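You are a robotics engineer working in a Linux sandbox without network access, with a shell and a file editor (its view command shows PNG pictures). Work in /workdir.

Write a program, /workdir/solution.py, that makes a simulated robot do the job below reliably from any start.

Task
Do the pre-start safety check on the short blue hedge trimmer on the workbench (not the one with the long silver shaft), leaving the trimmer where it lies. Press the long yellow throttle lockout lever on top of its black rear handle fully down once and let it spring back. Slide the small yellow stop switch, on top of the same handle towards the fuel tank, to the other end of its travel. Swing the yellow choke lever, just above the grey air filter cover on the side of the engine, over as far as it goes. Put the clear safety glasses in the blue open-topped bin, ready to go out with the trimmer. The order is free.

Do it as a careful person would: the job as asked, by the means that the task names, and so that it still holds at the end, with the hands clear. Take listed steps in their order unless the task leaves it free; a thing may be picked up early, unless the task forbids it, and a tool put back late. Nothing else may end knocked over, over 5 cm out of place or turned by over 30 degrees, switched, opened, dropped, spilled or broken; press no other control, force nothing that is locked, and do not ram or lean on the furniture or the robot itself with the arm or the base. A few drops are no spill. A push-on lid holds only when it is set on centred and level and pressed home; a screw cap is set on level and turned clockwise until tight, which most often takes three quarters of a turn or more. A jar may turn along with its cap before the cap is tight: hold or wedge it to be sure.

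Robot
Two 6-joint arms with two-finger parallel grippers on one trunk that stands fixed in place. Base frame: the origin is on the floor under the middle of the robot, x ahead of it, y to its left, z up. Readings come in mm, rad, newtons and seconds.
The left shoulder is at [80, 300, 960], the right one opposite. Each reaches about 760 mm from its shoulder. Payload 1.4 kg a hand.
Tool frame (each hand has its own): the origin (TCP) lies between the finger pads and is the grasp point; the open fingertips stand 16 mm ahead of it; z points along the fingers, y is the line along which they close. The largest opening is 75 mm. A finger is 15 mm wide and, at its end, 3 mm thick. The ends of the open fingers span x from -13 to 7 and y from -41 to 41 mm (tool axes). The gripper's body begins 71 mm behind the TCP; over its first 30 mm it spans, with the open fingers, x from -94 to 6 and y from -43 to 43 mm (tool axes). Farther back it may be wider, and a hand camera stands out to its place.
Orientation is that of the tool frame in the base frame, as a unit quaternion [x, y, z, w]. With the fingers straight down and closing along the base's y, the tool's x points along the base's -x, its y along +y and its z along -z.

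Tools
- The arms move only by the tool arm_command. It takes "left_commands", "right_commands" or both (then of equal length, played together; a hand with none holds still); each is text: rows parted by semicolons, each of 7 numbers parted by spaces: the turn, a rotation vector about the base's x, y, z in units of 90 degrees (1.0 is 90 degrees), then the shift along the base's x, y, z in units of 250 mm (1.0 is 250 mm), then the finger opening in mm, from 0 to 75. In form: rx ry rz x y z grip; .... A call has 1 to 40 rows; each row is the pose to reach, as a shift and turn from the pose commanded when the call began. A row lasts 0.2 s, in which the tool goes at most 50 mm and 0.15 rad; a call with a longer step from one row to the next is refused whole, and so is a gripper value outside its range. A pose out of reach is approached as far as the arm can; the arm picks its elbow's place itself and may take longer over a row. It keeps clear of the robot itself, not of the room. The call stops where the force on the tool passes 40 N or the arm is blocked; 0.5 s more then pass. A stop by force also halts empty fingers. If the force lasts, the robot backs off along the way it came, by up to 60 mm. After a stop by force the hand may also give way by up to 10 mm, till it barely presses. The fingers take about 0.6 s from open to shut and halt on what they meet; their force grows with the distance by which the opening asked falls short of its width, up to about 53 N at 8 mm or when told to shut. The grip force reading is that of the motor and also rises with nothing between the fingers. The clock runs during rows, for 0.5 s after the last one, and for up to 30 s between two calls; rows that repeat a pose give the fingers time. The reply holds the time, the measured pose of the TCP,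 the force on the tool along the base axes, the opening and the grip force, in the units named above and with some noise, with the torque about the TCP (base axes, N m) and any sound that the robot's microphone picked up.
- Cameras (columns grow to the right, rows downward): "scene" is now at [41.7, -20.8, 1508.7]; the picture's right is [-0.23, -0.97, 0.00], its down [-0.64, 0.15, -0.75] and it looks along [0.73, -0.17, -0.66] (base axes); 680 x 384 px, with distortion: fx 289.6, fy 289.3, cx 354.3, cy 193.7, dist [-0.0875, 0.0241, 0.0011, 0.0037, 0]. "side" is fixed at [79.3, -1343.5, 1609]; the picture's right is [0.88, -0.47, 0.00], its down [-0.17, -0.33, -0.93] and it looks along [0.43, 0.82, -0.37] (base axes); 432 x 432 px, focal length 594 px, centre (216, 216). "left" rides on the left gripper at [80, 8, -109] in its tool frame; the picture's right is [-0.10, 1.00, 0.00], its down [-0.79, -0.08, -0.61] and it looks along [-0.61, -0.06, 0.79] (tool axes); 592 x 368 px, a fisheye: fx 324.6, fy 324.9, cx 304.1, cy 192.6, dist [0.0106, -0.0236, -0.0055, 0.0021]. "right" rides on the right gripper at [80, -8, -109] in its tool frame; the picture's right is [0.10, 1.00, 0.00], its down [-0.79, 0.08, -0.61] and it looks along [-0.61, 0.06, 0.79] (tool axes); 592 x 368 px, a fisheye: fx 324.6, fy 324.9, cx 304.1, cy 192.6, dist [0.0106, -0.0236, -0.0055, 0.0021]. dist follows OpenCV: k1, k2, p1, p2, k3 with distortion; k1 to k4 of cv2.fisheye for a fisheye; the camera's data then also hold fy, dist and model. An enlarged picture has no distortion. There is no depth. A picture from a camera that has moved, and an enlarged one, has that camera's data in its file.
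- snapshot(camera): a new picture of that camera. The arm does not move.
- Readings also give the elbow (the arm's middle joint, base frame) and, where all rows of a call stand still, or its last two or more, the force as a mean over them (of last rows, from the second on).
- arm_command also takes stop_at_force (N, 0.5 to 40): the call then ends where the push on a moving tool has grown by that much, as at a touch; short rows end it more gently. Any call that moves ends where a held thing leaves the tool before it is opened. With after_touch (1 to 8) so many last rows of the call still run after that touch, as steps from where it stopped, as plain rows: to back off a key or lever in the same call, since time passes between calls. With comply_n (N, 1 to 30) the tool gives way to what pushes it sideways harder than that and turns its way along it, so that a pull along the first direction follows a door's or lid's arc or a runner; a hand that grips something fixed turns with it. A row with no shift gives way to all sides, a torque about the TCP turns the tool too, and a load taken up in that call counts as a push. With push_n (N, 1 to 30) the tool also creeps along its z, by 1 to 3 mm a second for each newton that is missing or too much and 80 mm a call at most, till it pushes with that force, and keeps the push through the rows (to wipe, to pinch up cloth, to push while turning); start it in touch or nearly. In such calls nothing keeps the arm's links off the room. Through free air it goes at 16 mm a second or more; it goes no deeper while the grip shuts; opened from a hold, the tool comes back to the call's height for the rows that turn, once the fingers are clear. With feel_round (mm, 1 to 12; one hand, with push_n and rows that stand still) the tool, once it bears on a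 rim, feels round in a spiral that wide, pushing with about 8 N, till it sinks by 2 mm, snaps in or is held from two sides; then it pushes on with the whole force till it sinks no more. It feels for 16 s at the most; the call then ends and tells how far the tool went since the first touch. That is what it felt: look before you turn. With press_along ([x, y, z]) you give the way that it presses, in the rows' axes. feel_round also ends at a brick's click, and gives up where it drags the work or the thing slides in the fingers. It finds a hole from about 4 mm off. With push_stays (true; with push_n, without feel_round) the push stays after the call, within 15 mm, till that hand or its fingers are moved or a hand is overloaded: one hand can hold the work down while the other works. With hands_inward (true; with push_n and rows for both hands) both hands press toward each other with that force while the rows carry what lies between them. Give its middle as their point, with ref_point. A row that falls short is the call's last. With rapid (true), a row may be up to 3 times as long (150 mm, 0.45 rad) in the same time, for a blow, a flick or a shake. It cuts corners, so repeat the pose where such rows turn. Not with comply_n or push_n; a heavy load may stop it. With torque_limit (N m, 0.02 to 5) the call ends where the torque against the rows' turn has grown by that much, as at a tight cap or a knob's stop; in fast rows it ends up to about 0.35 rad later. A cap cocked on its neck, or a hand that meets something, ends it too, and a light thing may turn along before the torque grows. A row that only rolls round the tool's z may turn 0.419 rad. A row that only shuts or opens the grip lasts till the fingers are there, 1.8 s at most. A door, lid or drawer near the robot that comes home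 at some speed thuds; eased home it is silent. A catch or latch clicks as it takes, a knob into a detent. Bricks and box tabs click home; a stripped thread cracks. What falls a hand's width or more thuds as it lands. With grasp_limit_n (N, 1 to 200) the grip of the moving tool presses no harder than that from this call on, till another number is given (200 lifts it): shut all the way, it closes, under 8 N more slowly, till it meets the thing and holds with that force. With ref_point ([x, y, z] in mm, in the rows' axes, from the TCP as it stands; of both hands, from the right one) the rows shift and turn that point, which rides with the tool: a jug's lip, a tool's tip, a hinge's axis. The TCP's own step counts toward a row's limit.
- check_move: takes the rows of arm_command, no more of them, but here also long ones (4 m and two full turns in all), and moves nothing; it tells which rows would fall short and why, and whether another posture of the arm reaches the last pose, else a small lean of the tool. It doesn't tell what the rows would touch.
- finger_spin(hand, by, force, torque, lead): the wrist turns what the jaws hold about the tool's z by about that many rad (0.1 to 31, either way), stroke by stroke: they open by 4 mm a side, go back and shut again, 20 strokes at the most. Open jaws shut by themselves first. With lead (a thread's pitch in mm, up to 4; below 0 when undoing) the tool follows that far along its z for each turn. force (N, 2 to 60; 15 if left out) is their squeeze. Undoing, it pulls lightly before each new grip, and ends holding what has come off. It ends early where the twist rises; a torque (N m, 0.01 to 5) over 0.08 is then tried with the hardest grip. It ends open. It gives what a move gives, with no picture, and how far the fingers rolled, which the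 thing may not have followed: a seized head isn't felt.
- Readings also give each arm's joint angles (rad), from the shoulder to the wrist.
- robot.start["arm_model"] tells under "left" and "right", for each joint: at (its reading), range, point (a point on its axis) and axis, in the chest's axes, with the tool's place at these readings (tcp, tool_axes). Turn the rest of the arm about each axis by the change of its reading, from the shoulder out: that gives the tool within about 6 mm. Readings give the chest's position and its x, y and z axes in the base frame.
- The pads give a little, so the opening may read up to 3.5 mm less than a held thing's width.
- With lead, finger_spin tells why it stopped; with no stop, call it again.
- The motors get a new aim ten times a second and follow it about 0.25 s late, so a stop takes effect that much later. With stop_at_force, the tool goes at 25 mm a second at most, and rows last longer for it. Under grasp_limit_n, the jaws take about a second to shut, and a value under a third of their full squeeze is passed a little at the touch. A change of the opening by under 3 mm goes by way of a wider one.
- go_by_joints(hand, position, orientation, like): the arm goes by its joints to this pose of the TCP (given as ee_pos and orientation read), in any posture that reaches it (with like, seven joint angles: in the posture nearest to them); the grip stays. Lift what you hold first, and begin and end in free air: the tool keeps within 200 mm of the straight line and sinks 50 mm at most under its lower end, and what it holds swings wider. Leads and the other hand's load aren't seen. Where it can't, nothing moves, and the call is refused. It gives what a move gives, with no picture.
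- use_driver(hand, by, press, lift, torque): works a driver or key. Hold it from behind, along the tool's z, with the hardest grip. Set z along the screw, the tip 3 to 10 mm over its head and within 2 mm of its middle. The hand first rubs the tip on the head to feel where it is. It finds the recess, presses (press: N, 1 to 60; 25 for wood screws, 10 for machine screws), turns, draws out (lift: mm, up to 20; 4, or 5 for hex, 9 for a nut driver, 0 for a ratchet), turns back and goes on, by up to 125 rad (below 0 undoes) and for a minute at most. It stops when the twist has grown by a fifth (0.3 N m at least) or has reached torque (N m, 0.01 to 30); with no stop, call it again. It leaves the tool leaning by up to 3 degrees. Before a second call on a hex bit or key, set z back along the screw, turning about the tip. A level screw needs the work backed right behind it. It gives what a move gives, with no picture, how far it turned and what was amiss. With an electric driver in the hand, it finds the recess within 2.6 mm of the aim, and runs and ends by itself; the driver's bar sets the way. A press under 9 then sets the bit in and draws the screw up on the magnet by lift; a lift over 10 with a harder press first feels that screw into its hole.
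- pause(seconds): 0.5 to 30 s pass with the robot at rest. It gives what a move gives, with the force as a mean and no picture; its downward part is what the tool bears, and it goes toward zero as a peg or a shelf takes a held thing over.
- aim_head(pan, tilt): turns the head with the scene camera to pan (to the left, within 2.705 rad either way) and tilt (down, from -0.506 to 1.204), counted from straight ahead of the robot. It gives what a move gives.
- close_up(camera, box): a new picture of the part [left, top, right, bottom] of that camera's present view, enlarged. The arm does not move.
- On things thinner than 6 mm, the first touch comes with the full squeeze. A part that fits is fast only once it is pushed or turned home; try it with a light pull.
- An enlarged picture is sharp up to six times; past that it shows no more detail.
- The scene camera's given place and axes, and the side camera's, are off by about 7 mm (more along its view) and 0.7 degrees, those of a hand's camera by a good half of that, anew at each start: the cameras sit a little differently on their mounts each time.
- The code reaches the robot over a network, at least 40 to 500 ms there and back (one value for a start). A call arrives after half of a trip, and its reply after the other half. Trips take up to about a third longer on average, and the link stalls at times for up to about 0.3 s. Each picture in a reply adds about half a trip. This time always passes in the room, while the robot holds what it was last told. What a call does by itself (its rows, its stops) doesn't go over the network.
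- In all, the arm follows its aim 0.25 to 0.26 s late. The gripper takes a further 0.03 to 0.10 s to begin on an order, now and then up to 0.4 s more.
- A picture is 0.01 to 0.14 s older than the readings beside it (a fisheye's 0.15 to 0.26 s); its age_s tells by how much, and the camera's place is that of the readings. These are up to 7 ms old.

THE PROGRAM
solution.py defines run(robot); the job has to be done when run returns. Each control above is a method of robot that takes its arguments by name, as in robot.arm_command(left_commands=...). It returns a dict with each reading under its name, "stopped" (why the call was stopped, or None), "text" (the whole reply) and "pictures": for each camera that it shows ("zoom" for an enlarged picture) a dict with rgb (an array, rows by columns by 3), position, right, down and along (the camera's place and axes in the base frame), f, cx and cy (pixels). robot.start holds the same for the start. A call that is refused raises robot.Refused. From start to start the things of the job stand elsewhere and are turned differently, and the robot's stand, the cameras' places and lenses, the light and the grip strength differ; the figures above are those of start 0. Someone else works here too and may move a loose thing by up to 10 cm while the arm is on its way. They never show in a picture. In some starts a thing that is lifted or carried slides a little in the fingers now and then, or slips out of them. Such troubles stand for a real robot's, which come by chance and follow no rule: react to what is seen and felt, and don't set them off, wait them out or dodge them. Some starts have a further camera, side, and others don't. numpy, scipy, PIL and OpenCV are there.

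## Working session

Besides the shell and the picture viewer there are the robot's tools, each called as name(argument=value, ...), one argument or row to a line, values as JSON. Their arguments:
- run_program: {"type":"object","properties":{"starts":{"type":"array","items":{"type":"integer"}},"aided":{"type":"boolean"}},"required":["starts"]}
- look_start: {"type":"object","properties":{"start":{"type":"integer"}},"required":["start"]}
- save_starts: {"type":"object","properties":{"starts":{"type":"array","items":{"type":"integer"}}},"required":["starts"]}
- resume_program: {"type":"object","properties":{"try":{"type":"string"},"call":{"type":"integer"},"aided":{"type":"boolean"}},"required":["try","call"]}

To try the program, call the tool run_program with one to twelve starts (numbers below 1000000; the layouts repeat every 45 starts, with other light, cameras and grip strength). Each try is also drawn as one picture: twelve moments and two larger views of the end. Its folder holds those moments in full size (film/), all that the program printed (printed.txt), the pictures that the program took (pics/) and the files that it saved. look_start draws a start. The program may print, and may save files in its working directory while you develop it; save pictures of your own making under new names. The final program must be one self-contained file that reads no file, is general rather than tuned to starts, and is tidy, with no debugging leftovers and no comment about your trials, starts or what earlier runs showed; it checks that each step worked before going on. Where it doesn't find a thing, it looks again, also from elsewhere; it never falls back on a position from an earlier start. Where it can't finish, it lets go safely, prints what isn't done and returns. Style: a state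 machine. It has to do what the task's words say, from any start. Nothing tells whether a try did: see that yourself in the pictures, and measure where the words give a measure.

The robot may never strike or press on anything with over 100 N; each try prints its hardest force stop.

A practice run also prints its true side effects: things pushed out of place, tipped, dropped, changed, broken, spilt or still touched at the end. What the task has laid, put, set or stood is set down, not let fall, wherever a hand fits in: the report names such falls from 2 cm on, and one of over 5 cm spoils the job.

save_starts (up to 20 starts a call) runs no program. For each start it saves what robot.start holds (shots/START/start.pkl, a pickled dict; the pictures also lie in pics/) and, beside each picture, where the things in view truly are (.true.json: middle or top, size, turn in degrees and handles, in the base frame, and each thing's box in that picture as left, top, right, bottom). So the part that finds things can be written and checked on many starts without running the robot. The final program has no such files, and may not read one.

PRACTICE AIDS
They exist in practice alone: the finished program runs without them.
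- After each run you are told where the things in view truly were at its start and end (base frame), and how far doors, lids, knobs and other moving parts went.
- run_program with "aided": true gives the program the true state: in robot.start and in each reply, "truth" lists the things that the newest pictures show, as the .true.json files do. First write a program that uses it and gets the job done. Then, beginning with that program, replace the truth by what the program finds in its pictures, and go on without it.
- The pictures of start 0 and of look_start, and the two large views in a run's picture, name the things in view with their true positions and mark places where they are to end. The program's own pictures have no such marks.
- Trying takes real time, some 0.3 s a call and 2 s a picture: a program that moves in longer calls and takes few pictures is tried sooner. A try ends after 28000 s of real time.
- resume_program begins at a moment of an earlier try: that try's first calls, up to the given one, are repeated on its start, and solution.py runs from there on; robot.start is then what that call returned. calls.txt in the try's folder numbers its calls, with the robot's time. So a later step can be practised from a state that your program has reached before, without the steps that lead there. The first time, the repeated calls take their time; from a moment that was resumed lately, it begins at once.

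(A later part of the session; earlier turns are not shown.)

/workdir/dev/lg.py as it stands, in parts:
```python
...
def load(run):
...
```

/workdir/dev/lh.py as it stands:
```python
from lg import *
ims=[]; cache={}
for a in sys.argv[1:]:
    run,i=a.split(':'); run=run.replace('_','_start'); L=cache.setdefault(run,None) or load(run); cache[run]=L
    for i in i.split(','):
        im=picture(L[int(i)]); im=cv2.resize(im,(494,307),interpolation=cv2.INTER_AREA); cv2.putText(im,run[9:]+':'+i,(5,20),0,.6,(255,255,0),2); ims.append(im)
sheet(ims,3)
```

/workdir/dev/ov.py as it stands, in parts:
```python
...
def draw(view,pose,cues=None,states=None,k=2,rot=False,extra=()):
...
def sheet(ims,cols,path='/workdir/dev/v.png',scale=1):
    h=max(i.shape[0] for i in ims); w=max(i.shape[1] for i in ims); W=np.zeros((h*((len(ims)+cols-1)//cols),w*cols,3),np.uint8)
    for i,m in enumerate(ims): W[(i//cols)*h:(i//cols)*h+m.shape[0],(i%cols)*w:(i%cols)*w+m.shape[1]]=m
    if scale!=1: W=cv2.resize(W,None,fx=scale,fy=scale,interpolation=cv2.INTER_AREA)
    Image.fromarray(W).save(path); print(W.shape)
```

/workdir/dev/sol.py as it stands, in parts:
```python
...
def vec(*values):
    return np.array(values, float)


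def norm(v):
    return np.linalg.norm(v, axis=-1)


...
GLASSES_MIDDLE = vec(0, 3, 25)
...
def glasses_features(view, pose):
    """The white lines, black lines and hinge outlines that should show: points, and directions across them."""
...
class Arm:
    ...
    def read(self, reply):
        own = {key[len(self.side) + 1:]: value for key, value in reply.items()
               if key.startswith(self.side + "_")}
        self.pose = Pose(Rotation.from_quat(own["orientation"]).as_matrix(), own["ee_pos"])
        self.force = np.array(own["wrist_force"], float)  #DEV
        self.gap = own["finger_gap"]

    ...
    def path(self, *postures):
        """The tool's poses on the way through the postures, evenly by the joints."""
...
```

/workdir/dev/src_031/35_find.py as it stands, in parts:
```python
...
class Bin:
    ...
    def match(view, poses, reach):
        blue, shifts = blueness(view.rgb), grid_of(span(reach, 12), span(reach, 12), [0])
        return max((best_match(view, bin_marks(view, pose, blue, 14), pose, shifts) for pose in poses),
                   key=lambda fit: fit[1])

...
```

run_program(
  starts=[37,41,42,43,134,171,45,85],
  aided=true,
)

```text
start 37: the program ran to its end; ended at 191 s after 132 calls; force stops 0; side effects: none; picture: runs/038_start37/film.png
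truly, at the start (base frame, mm): short hedge trimmer throttle lockout lever middle [590.0, 357.0, 1046.0], turned to -0.0 degrees (shut 0.0, open 9.0); short hedge trimmer stop switch middle [590.0, 298.0, 1065.0], slid to -0.0 (shut 0.0, open 11.0); short hedge trimmer choke lever middle [528.0, 86.0, 1065.0], turned to 0.0 degrees (shut 0.0, open 45.0); safety glasses middle [429.0, -16.0, 941.0], turned -80.0 degrees; parts bin middle [525.0, -313.0, 982.0], turned 53.0 degrees; short hedge trimmer primer bulb middle [532.0, 145.0, 995.0], slid to -0.0 (shut 0.0, open 6.0); short hedge trimmer filter cover knob middle [486.0, 92.0, 1023.0], turned to 0.0 degrees (shut 0.0, open 90.0); short hedge trimmer throttle trigger middle [590.0, 319.0, 1012.0], turned to -0.0 degrees (shut 0.0, open 22.0); short hedge trimmer air filter cover middle [501.0, 92.0, 1024.0], turned to 0.0 degrees (shut 0.0, open 100.0); safety glasses left temple middle [459.0, -6.0, 947.0], turned to -0.0 degrees (shut 0.0, open 88.0); short hedge trimmer fuel cap middle [590.0, 217.0, 1062.0], turned -90.0 degrees; safety glasses right temple middle [453.0, -16.0, 947.0], turned to -0.0 degrees (shut 0.0, open 88.0); short hedge trimmer starter handle middle [545.0, 182.0, 1123.0], slid to -0.0 (shut 0.0, open 450.0); short hedge trimmer middle [592.0, 173.0, 1024.0], turned -90.0 degrees; short hedge trimmer spark plug boot middle [555.0, 17.0, 1036.0], turned to -0.0 degrees (shut 0.0, open 38.0)
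truly, at the end (base frame, mm): short hedge trimmer throttle lockout lever middle [590.0, 357.0, 1046.0], turned to -0.0 degrees (shut 0.0, open 9.0); short hedge trimmer stop switch middle [590.0, 287.0, 1067.0], slid to 11.0 (shut 0.0, open 11.0); short hedge trimmer choke lever middle [520.0, 93.0, 1065.0], turned to 45.0 degrees (shut 0.0, open 45.0); safety glasses middle [531.0, -298.0, 945.0], turned 121.0 degrees; parts bin middle [525.0, -313.0, 982.0], turned 53.0 degrees
truly, parts that move: short hedge trimmer throttle lockout lever turns from 0 (shut) to 9 (open) degrees: -0 at the start, -0 to 9 on the way, -0 at the end; short hedge trimmer stop switch slides from 0 (shut) to 11 (open) mm: -0 at the start, -0 to 11 on the way, 11 at the end; short hedge trimmer choke lever turns from 0 (shut) to 45 (open) degrees: 0 at the start, 0 to 45 on the way, 45 at the end; short hedge trimmer primer bulb slides from 0 (shut) to 6 (open) mm: -0 at the start, -0 to -0 on the way, -0 at the end; short hedge trimmer filter cover knob turns from 0 (shut) to 90 (open) degrees: 0 at the start, 0 to 0 on the way, 0 at the end; short hedge trimmer throttle trigger turns from 0 (shut) to 22 (open) degrees: -0 at the start, -0 to -0 on the way, -0 at the end; short hedge trimmer air filter cover turns from 0 (shut) to 100 (open) degrees: 0 at the start, 0 to 0 on the way, 0 at the end; safety glasses left temple turns from 0 (shut) to 88 (open) degrees: -0 at the start, -0 to 0.2 on the way, 0.1 at the end
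Trouble: the glasses could not be recognised from the hand.
The whole job is done.

start 41: the program ran to its end; ended at 213 s after 100 calls; force stops 0; side effects: none; picture: runs/038_start41/film.png
truly, at the start (base frame, mm): short hedge trimmer throttle lockout lever middle [540.0, 343.0, 1046.0], turned to -0.0 degrees (shut 0.0, open 9.0); short hedge trimmer stop switch middle [540.0, 284.0, 1065.0], slid to -0.0 (shut 0.0, open 11.0); short hedge trimmer choke lever middle [478.0, 72.0, 1065.0], turned to 0.0 degrees (shut 0.0, open 45.0); safety glasses middle [349.0, -97.0, 941.0], turned 92.0 degrees; parts bin middle [569.0, -373.0, 982.0], turned 50.0 degrees; short hedge trimmer throttle trigger middle [540.0, 305.0, 1012.0], turned to -0.0 degrees (shut 0.0, open 22.0); short hedge trimmer fuel cap middle [540.0, 203.0, 1062.0], turned -90.0 degrees; short hedge trimmer starter handle middle [495.0, 168.0, 1123.0], slid to -0.0 (shut 0.0, open 450.0); short hedge trimmer primer bulb middle [482.0, 131.0, 995.0], slid to -0.0 (shut 0.0, open 6.0); short hedge trimmer filter cover knob middle [436.0, 78.0, 1023.0], turned to 0.0 degrees (shut 0.0, open 90.0); short hedge trimmer air filter cover middle [451.0, 78.0, 1024.0], turned to 0.0 degrees (shut 0.0, open 100.0); short hedge trimmer middle [542.0, 159.0, 1024.0], turned -90.0 degrees; safety glasses left temple middle [319.0, -103.0, 947.0], turned to 0.0 degrees (shut 0.0, open 88.0); safety glasses right temple middle [325.0, -93.0, 947.0], turned to -0.0 degrees (shut 0.0, open 88.0); short hedge trimmer spark plug boot middle [505.0, 3.0, 1036.0], turned to -0.0 degrees (shut 0.0, open 38.0)
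truly, at the end (base frame, mm): short hedge trimmer throttle lockout lever middle [540.0, 343.0, 1046.0], turned to -0.0 degrees (shut 0.0, open 9.0); short hedge trimmer stop switch middle [540.0, 273.0, 1067.0], slid to 11.0 (shut 0.0, open 11.0); short hedge trimmer choke lever middle [470.0, 79.0, 1065.0], turned to 44.8 degrees (shut 0.0, open 45.0); safety glasses middle [349.0, -97.0, 941.0], turned 92.0 degrees; parts bin middle [569.0, -373.0, 982.0], turned 50.0 degrees
truly, parts that move: short hedge trimmer throttle lockout lever turns from 0 (shut) to 9 (open) degrees: -0 at the start, -0 to 9 on the way, -0 at the end; short hedge trimmer stop switch slides from 0 (shut) to 11 (open) mm: -0 at the start, -0 to 11 on the way, 11 at the end; short hedge trimmer choke lever turns from 0 (shut) to 45 (open) degrees: 0 at the start, 0 to 45 on the way, 44.8 at the end; short hedge trimmer throttle trigger turns from 0 (shut) to 22 (open) degrees: -0 at the start, -0 to -0 on the way, -0 at the end; short hedge trimmer starter handle slides from 0 (shut) to 450 (open) mm: -0 at the start, -0 to -0 on the way, -0 at the end; short hedge trimmer primer bulb slides from 0 (shut) to 6 (open) mm: -0 at the start, -0 to -0 on the way, -0 at the end; short hedge trimmer filter cover knob turns from 0 (shut) to 90 (open) degrees: 0 at the start, 0 to 0 on the way, 0 at the end; short hedge trimmer air filter cover turns from 0 (shut) to 100 (open) degrees: 0 at the start, 0 to 0 on the way, 0 at the end
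The whole job is done.

start 42: the program ran to its end; ended at 180 s after 115 calls; force stops 0; side effects: none; picture: runs/038_start42/film.png
truly, at the start (base frame, mm): short hedge trimmer throttle lockout lever middle [590.0, 206.0, 1046.0], turned to -0.0 degrees (shut 0.0, open 9.0); short hedge trimmer stop switch middle [590.0, 147.0, 1065.0], slid to -0.0 (shut 0.0, open 11.0); short hedge trimmer choke lever middle [528.0, -65.0, 1065.0], turned to 0.0 degrees (shut 0.0, open 45.0); safety glasses middle [427.0, -208.0, 941.0], turned -96.0 degrees; parts bin middle [487.0, -484.0, 982.0], turned -115.0 degrees; safety glasses right temple middle [450.0, -215.0, 947.0], turned to -0.0 degrees (shut 0.0, open 88.0); safety glasses left temple middle [458.0, -207.0, 947.0], turned to -0.0 degrees (shut 0.0, open 88.0); short hedge trimmer filter cover knob middle [486.0, -59.0, 1023.0], turned to 0.0 degrees (shut 0.0, open 90.0); short hedge trimmer throttle trigger middle [590.0, 168.0, 1012.0], turned to -0.0 degrees (shut 0.0, open 22.0); short hedge trimmer spark plug boot middle [555.0, -134.0, 1036.0], turned to -0.0 degrees (shut 0.0, open 38.0); short hedge trimmer air filter cover middle [501.0, -59.0, 1024.0], turned to 0.0 degrees (shut 0.0, open 100.0); short hedge trimmer primer bulb middle [532.0, -6.0, 995.0], slid to -0.0 (shut 0.0, open 6.0); short hedge trimmer middle [592.0, 22.0, 1024.0], turned -90.0 degrees; short hedge trimmer fuel cap middle [590.0, 66.0, 1062.0], turned -90.0 degrees; short hedge trimmer starter handle middle [545.0, 31.0, 1123.0], slid to -0.0 (shut 0.0, open 450.0)
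truly, at the end (base frame, mm): short hedge trimmer throttle lockout lever middle [590.0, 206.0, 1046.0], turned to -0.0 degrees (shut 0.0, open 9.0); short hedge trimmer stop switch middle [590.0, 136.0, 1067.0], slid to 11.0 (shut 0.0, open 11.0); short hedge trimmer choke lever middle [520.0, -58.0, 1065.0], turned to 45.0 degrees (shut 0.0, open 45.0); safety glasses middle [490.0, -490.0, 945.0], turned 158.0 degrees; parts bin middle [487.0, -484.0, 982.0], turned -115.0 degrees; safety glasses right temple middle [476.0, -510.0, 951.0], turned to -0.0 degrees (shut 0.0, open 88.0); safety glasses left temple middle [482.0, -520.0, 951.0], turned to -0.0 degrees (shut 0.0, open 88.0)
truly, parts that move: short hedge trimmer throttle lockout lever turns from 0 (shut) to 9 (open) degrees: -0 at the start, -0 to 9 on the way, -0 at the end; short hedge trimmer stop switch slides from 0 (shut) to 11 (open) mm: -0 at the start, -0 to 11 on the way, 11 at the end; short hedge trimmer choke lever turns from 0 (shut) to 45 (open) degrees: 0 at the start, 0 to 45 on the way, 45 at the end; safety glasses right temple turns from 0 (shut) to 88 (open) degrees: -0 at the start, -0 to 0.1 on the way, -0 at the end; safety glasses left temple turns from 0 (shut) to 88 (open) degrees: -0 at the start, -0 to 0.1 on the way, -0 at the end; short hedge trimmer filter cover knob turns from 0 (shut) to 90 (open) degrees: 0 at the start, 0 to 0 on the way, 0 at the end; short hedge trimmer throttle trigger turns from 0 (shut) to 22 (open) degrees: -0 at the start, -0 to -0 on the way, -0 at the end; short hedge trimmer spark plug boot turns from 0 (shut) to 38 (open) degrees: -0 at the start, -0 to -0 on the way, -0 at the end
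The whole job is done.

start 43: the program ran to its end; ended at 182 s after 113 calls; force stops 0; side effects: none; picture: runs/038_start43/film.png
truly, at the start (base frame, mm): short hedge trimmer throttle lockout lever middle [690.0, 301.0, 1046.0], turned to -0.0 degrees (shut 0.0, open 9.0); short hedge trimmer stop switch middle [690.0, 242.0, 1065.0], slid to -0.0 (shut 0.0, open 11.0); short hedge trimmer choke lever middle [628.0, 30.0, 1065.0], turned to 0.0 degrees (shut 0.0, open 45.0); safety glasses middle [513.0, -92.0, 941.0], turned 112.0 degrees; parts bin middle [668.0, -405.0, 982.0], turned -42.0 degrees; safety glasses left temple middle [486.0, -108.0, 947.0], turned to 0.0 degrees (shut 0.0, open 88.0); safety glasses right temple middle [489.0, -97.0, 947.0], turned to -0.0 degrees (shut 0.0, open 88.0); short hedge trimmer throttle trigger middle [690.0, 263.0, 1012.0], turned to -0.0 degrees (shut 0.0, open 22.0); short hedge trimmer primer bulb middle [632.0, 89.0, 995.0], slid to -0.0 (shut 0.0, open 6.0); short hedge trimmer filter cover knob middle [586.0, 36.0, 1023.0], turned to 0.0 degrees (shut 0.0, open 90.0); short hedge trimmer air filter cover middle [601.0, 36.0, 1024.0], turned to 0.0 degrees (shut 0.0, open 100.0); short hedge trimmer fuel cap middle [690.0, 161.0, 1062.0], turned -90.0 degrees; short hedge trimmer starter handle middle [645.0, 126.0, 1123.0], slid to -0.0 (shut 0.0, open 450.0); short hedge trimmer spark plug boot middle [655.0, -39.0, 1036.0], turned to -0.0 degrees (shut 0.0, open 38.0); short hedge trimmer middle [692.0, 117.0, 1024.0], turned -90.0 degrees
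truly, at the end (base frame, mm): short hedge trimmer throttle lockout lever middle [690.0, 301.0, 1046.0], turned to -0.0 degrees (shut 0.0, open 9.0); short hedge trimmer stop switch middle [690.0, 231.0, 1067.0], slid to 11.0 (shut 0.0, open 11.0); short hedge trimmer choke lever middle [620.0, 37.0, 1065.0], turned to 45.0 degrees (shut 0.0, open 45.0); safety glasses middle [685.0, -410.0, 945.0], turned 59.0 degrees; parts bin middle [668.0, -405.0, 982.0], turned -42.0 degrees
truly, parts that move: short hedge trimmer throttle lockout lever turns from 0 (shut) to 9 (open) degrees: -0 at the start, -0 to 9 on the way, -0 at the end; short hedge trimmer stop switch slides from 0 (shut) to 11 (open) mm: -0 at the start, -0 to 11 on the way, 11 at the end; short hedge trimmer choke lever turns from 0 (shut) to 45 (open) degrees: 0 at the start, 0 to 45 on the way, 45 at the end; safety glasses left temple turns from 0 (shut) to 88 (open) degrees: 0 at the start, 0 to 7.4 on the way, 6.9 at the end; safety glasses right temple turns from 0 (shut) to 88 (open) degrees: -0 at the start, -0 to 3.1 on the way, 2.9 at the end; short hedge trimmer throttle trigger turns from 0 (shut) to 22 (open) degrees: -0 at the start, -0 to -0 on the way, -0 at the end; short hedge trimmer primer bulb slides from 0 (shut) to 6 (open) mm: -0 at the start, -0 to -0 on the way, -0 at the end; short hedge trimmer filter cover knob turns from 0 (shut) to 90 (open) degrees: 0 at the start, 0 to 0 on the way, 0 at the end
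The whole job is done.

start 134: the program ran to its end; ended at 396 s after 218 calls; force stops 0; side effects: none; picture: runs/038_start134/film.png
truly, at the start (base frame, mm): short hedge trimmer throttle lockout lever middle [733.0, 320.0, 1046.0], turned to -0.0 degrees (shut 0.0, open 9.0); short hedge trimmer stop switch middle [733.0, 261.0, 1065.0], slid to -0.0 (shut 0.0, open 11.0); short hedge trimmer choke lever middle [671.0, 49.0, 1065.0], turned to 0.0 degrees (shut 0.0, open 45.0); safety glasses middle [711.0, -202.0, 941.0], turned -169.0 degrees; parts bin middle [716.0, -388.0, 982.0], turned 6.0 degrees; safety glasses right temple middle [712.0, -226.0, 947.0], turned to -0.0 degrees (shut 0.0, open 88.0); safety glasses left temple middle [722.0, -231.0, 947.0], turned to -0.0 degrees (shut 0.0, open 88.0); short hedge trimmer primer bulb middle [675.0, 108.0, 995.0], slid to -0.0 (shut 0.0, open 6.0); short hedge trimmer throttle trigger middle [733.0, 282.0, 1012.0], turned to -0.0 degrees (shut 0.0, open 22.0); short hedge trimmer filter cover knob middle [629.0, 55.0, 1023.0], turned to 0.0 degrees (shut 0.0, open 90.0); short hedge trimmer air filter cover middle [644.0, 55.0, 1024.0], turned to 0.0 degrees (shut 0.0, open 100.0); short hedge trimmer fuel cap middle [733.0, 180.0, 1062.0], turned -90.0 degrees; short hedge trimmer starter handle middle [688.0, 145.0, 1123.0], slid to -0.0 (shut 0.0, open 450.0); short hedge trimmer middle [735.0, 136.0, 1024.0], turned -90.0 degrees; short hedge trimmer spark plug boot middle [698.0, -20.0, 1036.0], turned to -0.0 degrees (shut 0.0, open 38.0)
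truly, at the end (base frame, mm): short hedge trimmer throttle lockout lever middle [733.0, 320.0, 1046.0], turned to -0.0 degrees (shut 0.0, open 9.0); short hedge trimmer stop switch middle [733.0, 250.0, 1067.0], slid to 11.0 (shut 0.0, open 11.0); short hedge trimmer choke lever middle [663.0, 56.0, 1065.0], turned to 44.6 degrees (shut 0.0, open 45.0); safety glasses middle [736.0, -415.0, 945.0], turned 146.0 degrees; parts bin middle [715.0, -388.0, 982.0], turned 6.0 degrees
truly, parts that move: short hedge trimmer throttle lockout lever turns from 0 (shut) to 9 (open) degrees: -0 at the start, -0 to 8.9 on the way, -0 at the end; short hedge trimmer stop switch slides from 0 (shut) to 11 (open) mm: -0 at the start, -0 to 11 on the way, 11 at the end; short hedge trimmer choke lever turns from 0 (shut) to 45 (open) degrees: 0 at the start, 0 to 45 on the way, 44.6 at the end; safety glasses right temple turns from 0 (shut) to 88 (open) degrees: -0 at the start, -0 to 0.7 on the way, 0.2 at the end; safety glasses left temple turns from 0 (shut) to 88 (open) degrees: -0 at the start, -0 to 2.9 on the way, 0 at the end; short hedge trimmer primer bulb slides from 0 (shut) to 6 (open) mm: -0 at the start, -0 to -0 on the way, -0 at the end; short hedge trimmer throttle trigger turns from 0 (shut) to 22 (open) degrees: -0 at the start, -0 to -0 on the way, -0 at the end; short hedge trimmer filter cover knob turns from 0 (shut) to 90 (open) degrees: 0 at the start, 0 to 0 on the way, 0 at the end
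The whole job is done.

start 171: the program ran to its end; ended at 324 s after 153 calls; force stops 0; side effects: none; picture: runs/038_start171/film.png
truly, at the start (base frame, mm): short hedge trimmer throttle lockout lever middle [740.0, 338.0, 1046.0], turned to -0.0 degrees (shut 0.0, open 9.0); short hedge trimmer stop switch middle [740.0, 279.0, 1065.0], slid to -0.0 (shut 0.0, open 11.0); short hedge trimmer choke lever middle [678.0, 67.0, 1065.0], turned to 0.0 degrees (shut 0.0, open 45.0); safety glasses middle [549.0, 10.0, 941.0], turned 103.0 degrees; parts bin middle [751.0, -378.0, 982.0], turned -146.0 degrees; safety glasses right temple middle [525.0, 9.0, 947.0], turned to -0.0 degrees (shut 0.0, open 88.0); safety glasses left temple middle [520.0, -1.0, 947.0], turned to 0.0 degrees (shut 0.0, open 88.0); short hedge trimmer primer bulb middle [682.0, 126.0, 995.0], slid to -0.0 (shut 0.0, open 6.0); short hedge trimmer filter cover knob middle [636.0, 73.0, 1023.0], turned to 0.0 degrees (shut 0.0, open 90.0); short hedge trimmer throttle trigger middle [740.0, 300.0, 1012.0], turned to -0.0 degrees (shut 0.0, open 22.0); short hedge trimmer air filter cover middle [651.0, 73.0, 1024.0], turned to 0.0 degrees (shut 0.0, open 100.0); short hedge trimmer fuel cap middle [740.0, 198.0, 1062.0], turned -90.0 degrees; short hedge trimmer starter handle middle [695.0, 163.0, 1123.0], slid to -0.0 (shut 0.0, open 450.0); short hedge trimmer middle [742.0, 154.0, 1024.0], turned -90.0 degrees
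truly, at the end (base frame, mm): short hedge trimmer throttle lockout lever middle [740.0, 338.0, 1046.0], turned to -0.0 degrees (shut 0.0, open 9.0); short hedge trimmer stop switch middle [740.0, 268.0, 1067.0], slid to 11.0 (shut 0.0, open 11.0); short hedge trimmer choke lever middle [670.0, 74.0, 1065.0], turned to 45.0 degrees (shut 0.0, open 45.0); safety glasses middle [743.0, -362.0, 945.0], turned 176.0 degrees; parts bin middle [751.0, -378.0, 982.0], turned -146.0 degrees
truly, parts that move: short hedge trimmer throttle lockout lever turns from 0 (shut) to 9 (open) degrees: -0 at the start, -0 to 9 on the way, -0 at the end; short hedge trimmer stop switch slides from 0 (shut) to 11 (open) mm: -0 at the start, -0 to 11 on the way, 11 at the end; short hedge trimmer choke lever turns from 0 (shut) to 45 (open) degrees: 0 at the start, 0 to 45 on the way, 45 at the end; safety glasses right temple turns from 0 (shut) to 88 (open) degrees: -0 at the start, -0 to -0 on the way, 0 at the end; safety glasses left temple turns from 0 (shut) to 88 (open) degrees: 0 at the start, 0 to 11 on the way, 8.4 at the end; short hedge trimmer primer bulb slides from 0 (shut) to 6 (open) mm: -0 at the start, -0 to -0 on the way, -0 at the end; short hedge trimmer filter cover knob turns from 0 (shut) to 90 (open) degrees: 0 at the start, 0 to 0 on the way, 0 at the end; short hedge trimmer throttle trigger turns from 0 (shut) to 22 (open) degrees: -0 at the start, -0 to -0 on the way, -0 at the end
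The whole job is done.

start 45: the program ran to its end; ended at 191 s after 127 calls; force stops 0; side effects: none; picture: runs/038_start45/film.png
truly, at the start (base frame, mm): short hedge trimmer throttle lockout lever middle [690.0, 194.0, 1046.0], turned to -0.0 degrees (shut 0.0, open 9.0); short hedge trimmer stop switch middle [690.0, 135.0, 1065.0], slid to -0.0 (shut 0.0, open 11.0); short hedge trimmer choke lever middle [628.0, -77.0, 1065.0], turned to 0.0 degrees (shut 0.0, open 45.0); safety glasses middle [502.0, -185.0, 941.0], turned 76.0 degrees; parts bin middle [656.0, -563.0, 982.0], turned -96.0 degrees; safety glasses left temple middle [471.0, -181.0, 947.0], turned to -0.0 degrees (shut 0.0, open 88.0); safety glasses right temple middle [480.0, -175.0, 947.0], turned to 0.0 degrees (shut 0.0, open 88.0); short hedge trimmer throttle trigger middle [690.0, 156.0, 1012.0], turned to -0.0 degrees (shut 0.0, open 22.0); short hedge trimmer filter cover knob middle [586.0, -71.0, 1023.0], turned to 0.0 degrees (shut 0.0, open 90.0); short hedge trimmer air filter cover middle [601.0, -71.0, 1024.0], turned to 0.0 degrees (shut 0.0, open 100.0); short hedge trimmer primer bulb middle [632.0, -18.0, 995.0], slid to -0.0 (shut 0.0, open 6.0); short hedge trimmer spark plug boot middle [655.0, -146.0, 1036.0], turned to -0.0 degrees (shut 0.0, open 38.0); short hedge trimmer fuel cap middle [690.0, 54.0, 1062.0], turned -90.0 degrees; short hedge trimmer starter handle middle [645.0, 19.0, 1123.0], slid to -0.0 (shut 0.0, open 450.0)
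truly, at the end (base frame, mm): short hedge trimmer throttle lockout lever middle [690.0, 194.0, 1046.0], turned to -0.0 degrees (shut 0.0, open 9.0); short hedge trimmer stop switch middle [690.0, 124.0, 1067.0], slid to 11.0 (shut 0.0, open 11.0); short hedge trimmer choke lever middle [620.0, -70.0, 1065.0], turned to 45.0 degrees (shut 0.0, open 45.0); safety glasses middle [641.0, -580.0, 945.0], turned -11.0 degrees; parts bin middle [656.0, -563.0, 982.0], turned -96.0 degrees
truly, parts that move: short hedge trimmer throttle lockout lever turns from 0 (shut) to 9 (open) degrees: -0 at the start, -0 to 9 on the way, -0 at the end; short hedge trimmer stop switch slides from 0 (shut) to 11 (open) mm: -0 at the start, -0 to 11 on the way, 11 at the end; short hedge trimmer choke lever turns from 0 (shut) to 45 (open) degrees: 0 at the start, 0 to 45 on the way, 45 at the end; safety glasses left temple turns from 0 (shut) to 88 (open) degrees: -0 at the start, -0 to 1.5 on the way, 0.8 at the end; safety glasses right temple turns from 0 (shut) to 88 (open) degrees: 0 at the start, 0 to 0.3 on the way, -0 at the end; short hedge trimmer throttle trigger turns from 0 (shut) to 22 (open) degrees: -0 at the start, -0 to -0 on the way, -0 at the end; short hedge trimmer filter cover knob turns from 0 (shut) to 90 (open) degrees: 0 at the start, 0 to 0 on the way, 0 at the end; short hedge trimmer air filter cover turns from 0 (shut) to 100 (open) degrees: 0 at the start, 0 to 0 on the way, 0 at the end
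Trouble: the glasses could not be recognised from the hand.
The whole job is done.

start 85: the program ran to its end; ended at 216 s after 120 calls; force stops 0; side effects: none; picture: runs/038_start85/film.png
truly, at the start (base frame, mm): short hedge trimmer throttle lockout lever middle [590.0, 358.0, 1046.0], turned to -0.0 degrees (shut 0.0, open 9.0); short hedge trimmer stop switch middle [590.0, 299.0, 1065.0], slid to -0.0 (shut 0.0, open 11.0); short hedge trimmer choke lever middle [528.0, 87.0, 1065.0], turned to 0.0 degrees (shut 0.0, open 45.0); safety glasses middle [564.0, -145.0, 941.0], turned -179.0 degrees; parts bin middle [579.0, -320.0, 982.0], turned -60.0 degrees; safety glasses right temple middle [560.0, -169.0, 947.0], turned to -0.0 degrees (shut 0.0, open 88.0); safety glasses left temple middle [569.0, -176.0, 947.0], turned to -0.0 degrees (shut 0.0, open 88.0); short hedge trimmer primer bulb middle [532.0, 146.0, 995.0], slid to -0.0 (shut 0.0, open 6.0); short hedge trimmer filter cover knob middle [486.0, 93.0, 1023.0], turned to 0.0 degrees (shut 0.0, open 90.0); short hedge trimmer throttle trigger middle [590.0, 320.0, 1012.0], turned to -0.0 degrees (shut 0.0, open 22.0); short hedge trimmer air filter cover middle [501.0, 93.0, 1024.0], turned to 0.0 degrees (shut 0.0, open 100.0); short hedge trimmer fuel cap middle [590.0, 218.0, 1062.0], turned -90.0 degrees; short hedge trimmer starter handle middle [545.0, 183.0, 1123.0], slid to -0.0 (shut 0.0, open 450.0); short hedge trimmer middle [592.0, 174.0, 1024.0], turned -90.0 degrees; short hedge trimmer spark plug boot middle [555.0, 18.0, 1036.0], turned to -0.0 degrees (shut 0.0, open 38.0)
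truly, at the end (base frame, mm): short hedge trimmer throttle lockout lever middle [590.0, 358.0, 1046.0], turned to -0.0 degrees (shut 0.0, open 9.0); short hedge trimmer stop switch middle [590.0, 288.0, 1067.0], slid to 11.0 (shut 0.0, open 11.0); short hedge trimmer choke lever middle [520.0, 94.0, 1065.0], turned to 45.0 degrees (shut 0.0, open 45.0); safety glasses middle [523.0, -357.0, 945.0], turned -153.0 degrees; parts bin middle [521.0, -349.0, 982.0], turned -60.0 degrees
truly, parts that move: short hedge trimmer throttle lockout lever turns from 0 (shut) to 9 (open) degrees: -0 at the start, -0 to 9 on the way, -0 at the end; short hedge trimmer stop switch slides from 0 (shut) to 11 (open) mm: -0 at the start, -0 to 11 on the way, 11 at the end; short hedge trimmer choke lever turns from 0 (shut) to 45 (open) degrees: 0 at the start, 0 to 45 on the way, 45 at the end; safety glasses right temple turns from 0 (shut) to 88 (open) degrees: -0 at the start, -0 to 1.6 on the way, 1.4 at the end; safety glasses left temple turns from 0 (shut) to 88 (open) degrees: -0 at the start, -0 to 1.4 on the way, 1.1 at the end; short hedge trimmer primer bulb slides from 0 (shut) to 6 (open) mm: -0 at the start, -0 to -0 on the way, -0 at the end; short hedge trimmer filter cover knob turns from 0 (shut) to 90 (open) degrees: 0 at the start, 0 to 0 on the way, 0 at the end; short hedge trimmer throttle trigger turns from 0 (shut) to 22 (open) degrees: -0 at the start, -0 to -0 on the way, -0 at the end
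The whole job is done.
```

```bash
cd /workdir/dev; sed '/TASK lever/q' ../runs/038_start41/notes.txt | cut -c1-130 | head -60 | tr '\n' '|'; python3 lh.py 038_41:1,2,3,4,5,6
```

```text
  travel left 9 [210. 214.]|  travel right 5 [211. 385.]| L0 t 107/106 [537 204 919] 1 -0.0 -0.0 0.0|   switch 0.05 72 64 43 24 5 -12 -22|   choke 0.00 487 461 419 374 317 268 209|TASK glasses 1| L1 b 0.97/0.93 [ 567 -369  926] 50| L2 g 0.59 rest 0 [348 -96 925] 94| L3 g 0.55 up [0.05 0.02 1.  ] LOST [350 -96 920] 94| L4 g 0.51 rest 90 [639 -88 943] -2| L5 g 0.34 up [-0.04  0.03 -1.  ] LOST [ 606 -113  957] 169| L6 g 0.47 rest -90 LOST [ 599 -161  958] -2| L7 g 0.48 rest 180 LOST [ 654 -107  960] -8| L8 g 0.49 rest 0 LOST [ 577 -105  922] -6| L9 g 0.47 rest 90 LOST [629 -89 938] -2| L10 g 0.50 rest -90 LOST [ 638 -164  952] 1| L11 g 0.40 rest 180 LOST [ 658 -106  957] -6| L12 g 0.44 rest 0 LOST [ 697 -523  912] 144| L13 g 0.40 rest 90 LOST [ 506 -356  940] -42| L14 g 0.38 rest -90 LOST [ 361 -146  948] 89| L15 g 0.18 rest 180 LOST [ 632 -366  962] -134| L16 g 0.36 rest 0 LOST [600 118 921] -125| L17 g 0.47 rest 90 LOST [607  36 940] 4| L18 g 0.39 rest -90 LOST [578 244 947] 30| L19 g 0.40 rest 180 LOST [636 -28 973] 174| L20 g 0.43 rest 0 LOST [ 930 -348  918] -8| L21 g 0.47 rest 90 LOST [651 -89 943] -2| L22 g 0.53 rest -90 [ 639 -164  951] 1| L23 g 0.37 up [-0.05  0.04 -1.  ] LOST [ 605 -113  956] 169| L24 g 0.40 rest 180 LOST [ 645 -103  973] -6| L25 g 0.33 rest 0 LOST [542 290 919] -137| L26 g 0.32 rest 90 LOST [528 296 940] 42| L27 g 0.41 rest -90 LOST [598 261 956] 48| L28 g 0.33 rest 180 LOST [757  81 959] -91| L29 g 0.26 rest 0 LOST [  380 -1003   913] 115| L30 g 0.23 rest 90 LOST [  324 -1002   933] 94| L31 g 0.49 rest -90 LOST [  405 -1040   957] 111| L32 g 0.26 rest 180 LOST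 [  393 -1033   965] -72| L33 g 0.38 rest 0 LOST [546 373 922] -132| L34 g 0.42 rest 90 LOST [413 990 946] -110| L35 g 0.38 rest -90 LOST [345 884 962] 75| L36 g 0.31 rest 180 LOST [ 406 1010  967] -114| L37 g 0.27 rest 0 LOST [ 694 -519  916] 148| L38 g 0.41 rest 90 LOST [ 674 -493  934] -35| L39 g 0.54 rest -90 [ 646 -474  949] 143| L40 g 0.36 up [-0.05 -0.98  0.21] LOST [ 589 -527  947] -37| L41 g 0.31 rest 180 LOST [ 581 -509  969] 142| L42 g 0.31 rest 0 LOST [624 353 918] -75| L43 g 0.32 rest 90 LOST [662 325 936] -91| L44 g 0.33 rest -90 LOST [552 352 948] 31| L45 g 0.31 rest 180 LOST [646 357 963] 67|  travel right 17 [218. 274. 211.]|shift right [-0.1 -3.5 -6.5]|  travel right 25 [176. 211.  47.]| L46 b 0.82/0.85 j=15/7 tip=[-66  86 217] gap=75|  pale 1122 0.86|[([349.0, -97.0, 941.0], 92.0, 0, [920.0, 963.0]), ([569.0, -373.0, 982.0], 50.0, 0, [920.0, 1045.0])]|TASK lever 1|(614, 1482, 3)
```

View /workdir/dev/v.png

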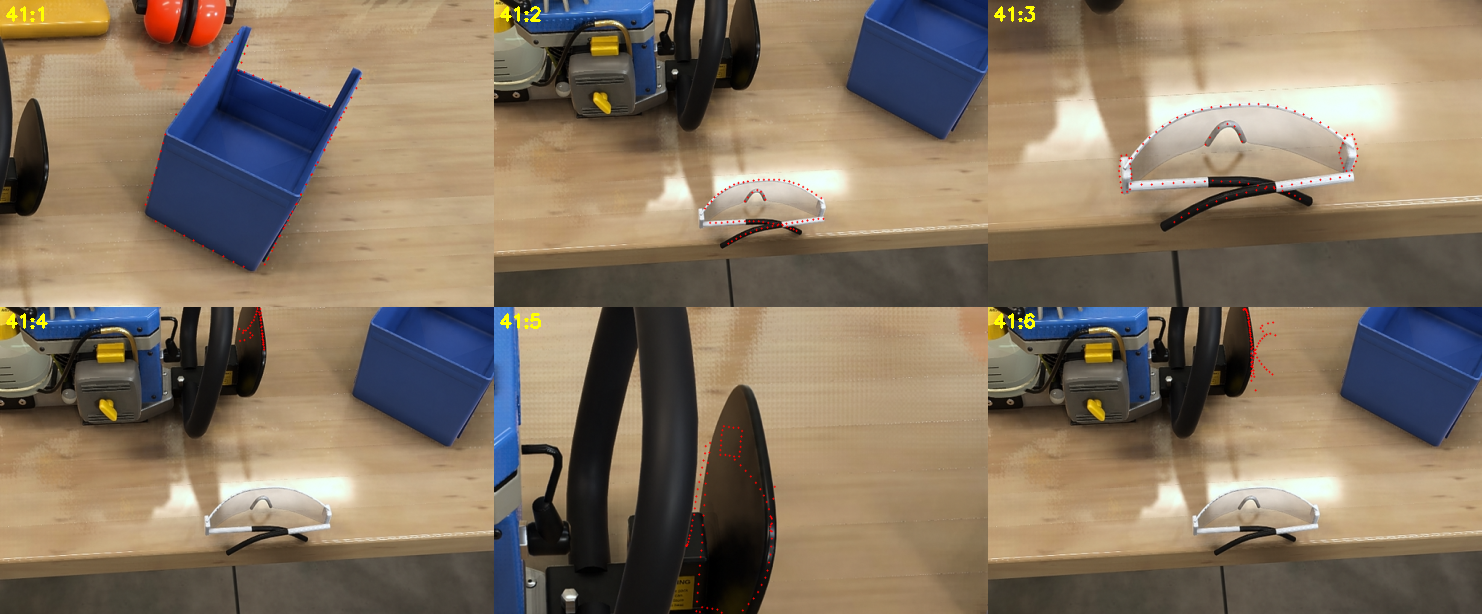

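```bash
cd /workdir/dev; python3 lh.py 038_41:46; sed -n '/^def share_seen/,/^$/p' src/15_fit.py; cat lg.py; grep -h 'pale' ../runs/03[0-8]_*/notes.txt | awk '{print $2}' | sort -n | tr '\n' ' '; echo; grep -h ' up \[' ../runs/03[0-8]_*/notes.txt | awk '{print $3}' | sort -n | tr '\n' ' '
```

```text
(307, 1482, 3)
def share_seen(view, pose, points, agreeing, least=30):
    return len(agreeing) / max(least, view.shows(view.project(pose(points))).sum())

from ov import *
import pickle,sys
def load(run):
    L=[]
    import glob
    for path in sorted(glob.glob(f'/workdir/runs/{run}/log*.pkl')):
      with open(path,'rb') as f:
        while True:
            try: L.append(pickle.load(f))
            except EOFError: break
    if isinstance(L[0],list): L=L[0]
    for d in L:
        v=View.__new__(View); v.__dict__.update(d['view']); v.rgb,v.blind=[cv2.imdecode(a,-1) if a.ndim==1 else a for a in (v.rgb,v.blind)]; v.rgb=v.rgb.astype(np.float32); d['v']=v; d['P']=Pose(*d['pose']); d['T']=d['tool'] and Pose(*d['tool'])
        d['tr']={t['name'].replace('short hedge trimmer ',''):t for t in d.get('truth') or [] if isinstance(t,dict)}
    return L
def picture(d,k=1,P=None):
    v=d['v']; P=P or d['P']; n=d.get('name','trimmer')
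    if n=='trimmer': im=draw(v,P,None,d['states'],k=k)
    elif n=='bin': im=draw(v,P,bin_cues(v,P,4),k=k,extra=[(P(bin_outline(v,P)[0]),(255,0,0))])
    else: im=draw(v,P,k=k,extra=[(P(f[0]),(255,0,0)) for f in glasses_features(v,P)])
    b=cv2.resize(v.blind,None,fx=k,fy=k); im[cv2.morphologyEx(b,cv2.MORPH_GRADIENT,np.ones((2,2)))>0]=(0,255,255)
    return im[::-1,::-1].copy() if v.fisheye else im
if __name__=='__main__':
    L=load(sys.argv[1]); ims=[]
    for i in map(int,sys.argv[2:]):
        im=picture(L[i]); cv2.putText(im,str(i),(5,20),0,.7,(255,255,0),2); ims.append(im)
    sheet(ims,3)
0 0 0 0 0 0 0 0 0 0 0 0 0 0 0 508 1015 1122 1295 1330 1372 1376 1464 1468 1526 1527 1553 1575 1732 1752 1805 1809 1892 1951 2003 2007 2074 2085 2321 2327 2349 2379 2416 2455 2459 2488 2523 2533 2551 2782 2789 3161 3345 3531 3535 3923 4346 5286 6255 7563 
0.22 0.25 0.28 0.28 0.29 0.29 0.29 0.29 0.29 0.30 0.30 0.30 0.31 0.31 0.31 0.31 0.31 0.31 0.32 0.32 0.32 0.32 0.33 0.34 0.35 0.35 0.35 0.35 0.36 0.36 0.37 0.37 0.38 0.38 0.38 0.38 0.38 0.38 0.38 0.39 0.39 0.39 0.40 0.40 0.40 0.40 0.40 0.41 0.41 0.41 0.41 0.42 0.42 0.42 0.42 0.44 0.44 0.45 0.47 0.47 0.47 0.47 0.47 0.48 0.48 0.48 0.48 0.48 0.48 0.48 0.49 0.49 0.49 0.49 0.49 0.51 0.52 0.53 0.53 0.53 0.55 0.55 0.55 0.55 0.55 0.55 0.56 0.56 0.56 0.58 0.58 0.58 0.58 0.58 0.59 0.59 0.59 0.63 0.64 0.66 0.68 0.68 0.69 0.70 0.70 0.71 0.71 0.71 0.71 0.72 0.72 0.73 0.73 0.73 0.74 0.74 0.75 0.75 0.77 0.77 0.77 0.77 0.77 0.78 0.78 0.79 0.79 0.79 0.79 0.79 0.79 0.80 0.80 0.81 0.81 0.81 0.81 0.82 0.82 0.82 0.83 0.84 0.84 0.85 0.86 0.86 0.86 0.86 0.87 0.88 0.88 0.88 0.89 0.89 0.89 0.89 0.89 0.89 0.89 0.90 0.90 0.90 0.90 0.91 0.92 0.92 0.93 0.93 0.94 0.95 0.96 0.97 0.97 
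```

View /workdir/dev/v.png

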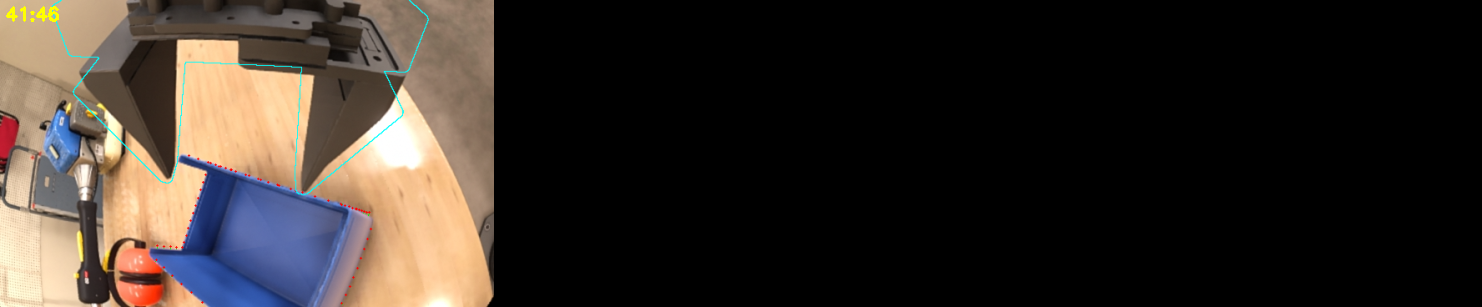

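```bash
cd /workdir/dev; cat > ib.py <<'E'
from lg import *
import glob,re,os
out=[];conf=[]
for d in sorted(glob.glob('/workdir/runs/0[23][0-9]_*')):
    if not os.path.exists(d+'/notes.txt'): continue
    N=open(d+'/notes.txt').read().split('\n'); idx=[];ci=[];last=None
    for l in N:
        m=re.match(r' L(\d+) ',l)
        if m: last=int(m[1])
        if m and ' up [' in l: ci.append((last,float(l.split()[2])))
        if 'pale' in l and last is not None: idx.append(last)
    if not idx and not ci: continue
    try: L=load(os.path.basename(d))
    except Exception as e: continue
    for i in idx:
        if i<len(L) and L[i]['name']=='bin' and L[i]['tr']:
            e=L[i]; g,b=e['tr'].get('safety glasses'),e['tr'].get('parts bin')
            inside=bool(g and b and norm(vec(*g['centre'])-b['centre'])<110)
            out.append((os.path.basename(d),i,e['v'],e['P'],inside,bool(g)))
    for i,s in ci:
        if i<len(L) and L[i]['tr']:
            e=L[i]; g=e['tr'].get('safety glasses')
            conf.append((os.path.basename(d),i,e['v'],e['P'],s,g))
pickle.dump(out,open('ib.pkl','wb')); pickle.dump(conf,open('conf.pkl','wb'))
print(len(out),sum(o[4] for o in out),len(conf))
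for ok in (True,False):
    print(ok,sorted((s,r[:3]+r[9:]) for r,i,v,P,s,g in conf if bool(g and norm(P(GLASSES_MIDDLE)-g['centre'])<25)==ok)[::1 if ok else -1][:22])
E
python3 ib.py
```

```text
70 54 173
True [(0.55, '03841'), (0.64, '03737'), (0.66, '038171'), (0.68, '036126'), (0.68, '038134'), (0.69, '036171'), (0.7, '036126'), (0.7, '036134'), (0.71, '036134'), (0.71, '036134'), (0.71, '036134'), (0.71, '036179'), (0.72, '035179'), (0.72, '036134'), (0.73, '035126'), (0.73, '035179'), (0.73, '03732'), (0.74, '035179'), (0.74, '036126'), (0.75, '032134'), (0.75, '03843'), (0.77, '032134')]
False [(0.94, '03837'), (0.86, '03837'), (0.84, '03737'), (0.63, '033126'), (0.59, '033126'), (0.59, '033126'), (0.59, '033126'), (0.58, '033126'), (0.58, '032134'), (0.58, '032134'), (0.58, '032134'), (0.58, '032126'), (0.56, '033134'), (0.56, '033134'), (0.56, '032126'), (0.55, '033126'), (0.55, '033126'), (0.55, '033126'), (0.55, '032134'), (0.55, '032126'), (0.53, '033126'), (0.53, '032126')]
```

```bash
cd /workdir/dev; python3 - <<'E'
from lg import *
conf=pickle.load(open('conf.pkl','rb')); ims=[]
F=sorted([(s,r,i,v,P,g) for r,i,v,P,s,g in conf if not (g and norm(P(GLASSES_MIDDLE)-g['centre'])<25)],key=lambda t:-t[0])
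for s,r,i,v,P,g in F[:3]+F[3:40:4]:
    print(s,r,i,P(GLASSES_MIDDLE).round(),P.R[2].round(1),g and g['centre'])
    im=draw(v,P,k=1,extra=[(P(f[0]),(255,0,0)) for f in glasses_features(v,P)]); im=cv2.resize(im,(370,209),interpolation=cv2.INTER_AREA); cv2.putText(im,f"{s} {r[:3]}{r[9:]}:{i}",(5,20),0,.6,(255,255,0),2); ims.append(im)
sheet(ims[:12],4)
E
```

```text
0.94 038_start37 9 [454.  77. 962.] [-0. -0.  1.] [442.0, 64.0, 941.0]
0.86 038_start37 3 [442.  -3. 958.] [-0.  0.  1.] [429.0, -16.0, 941.0]
0.84 037_start37 3 [442.  -3. 958.] [-0.  0.  1.] [429.0, -16.0, 941.0]
0.63 033_start126 50 [767. 151. 943.] [ 0.  1. -0.] [507.0, -147.0, 21.0]
0.58 032_start126 45 [767. 151. 945.] [ 0.  1. -0.] [342.0, 134.0, 21.0]
0.58 033_start126 31 [879. -62. 948.] [ 0.   1.  -0.1] [507.0, -147.0, 21.0]
0.55 032_start126 49 [1053. -391.  953.] [-0.1 -1.   0.1] [342.0, 134.0, 21.0]
0.55 033_start126 124 [769. 153. 943.] [ 0.  1. -0.] [507.0, -147.0, 21.0]
0.52 033_start134 59 [812. 100. 940.] [ 0.1  1.  -0. ] [28.0, -405.0, 21.0]
0.49 032_start134 37 [ 850. -136.  940.] [ 0.  -0.1 -1. ] [336.0, -352.0, 34.0]
0.48 032_start126 103 [ 878. -118.  944.] [ 0.  1. -0.] [342.0, 134.0, 21.0]
0.48 033_start126 61 [ 875. -119.  944.] [ 0.  1. -0.] [507.0, -147.0, 21.0]
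0.47 032_start126 107 [928. -64. 936.] [ 0.1  1.  -0.1] [342.0, 134.0, 21.0]
(627, 1480, 3)
```

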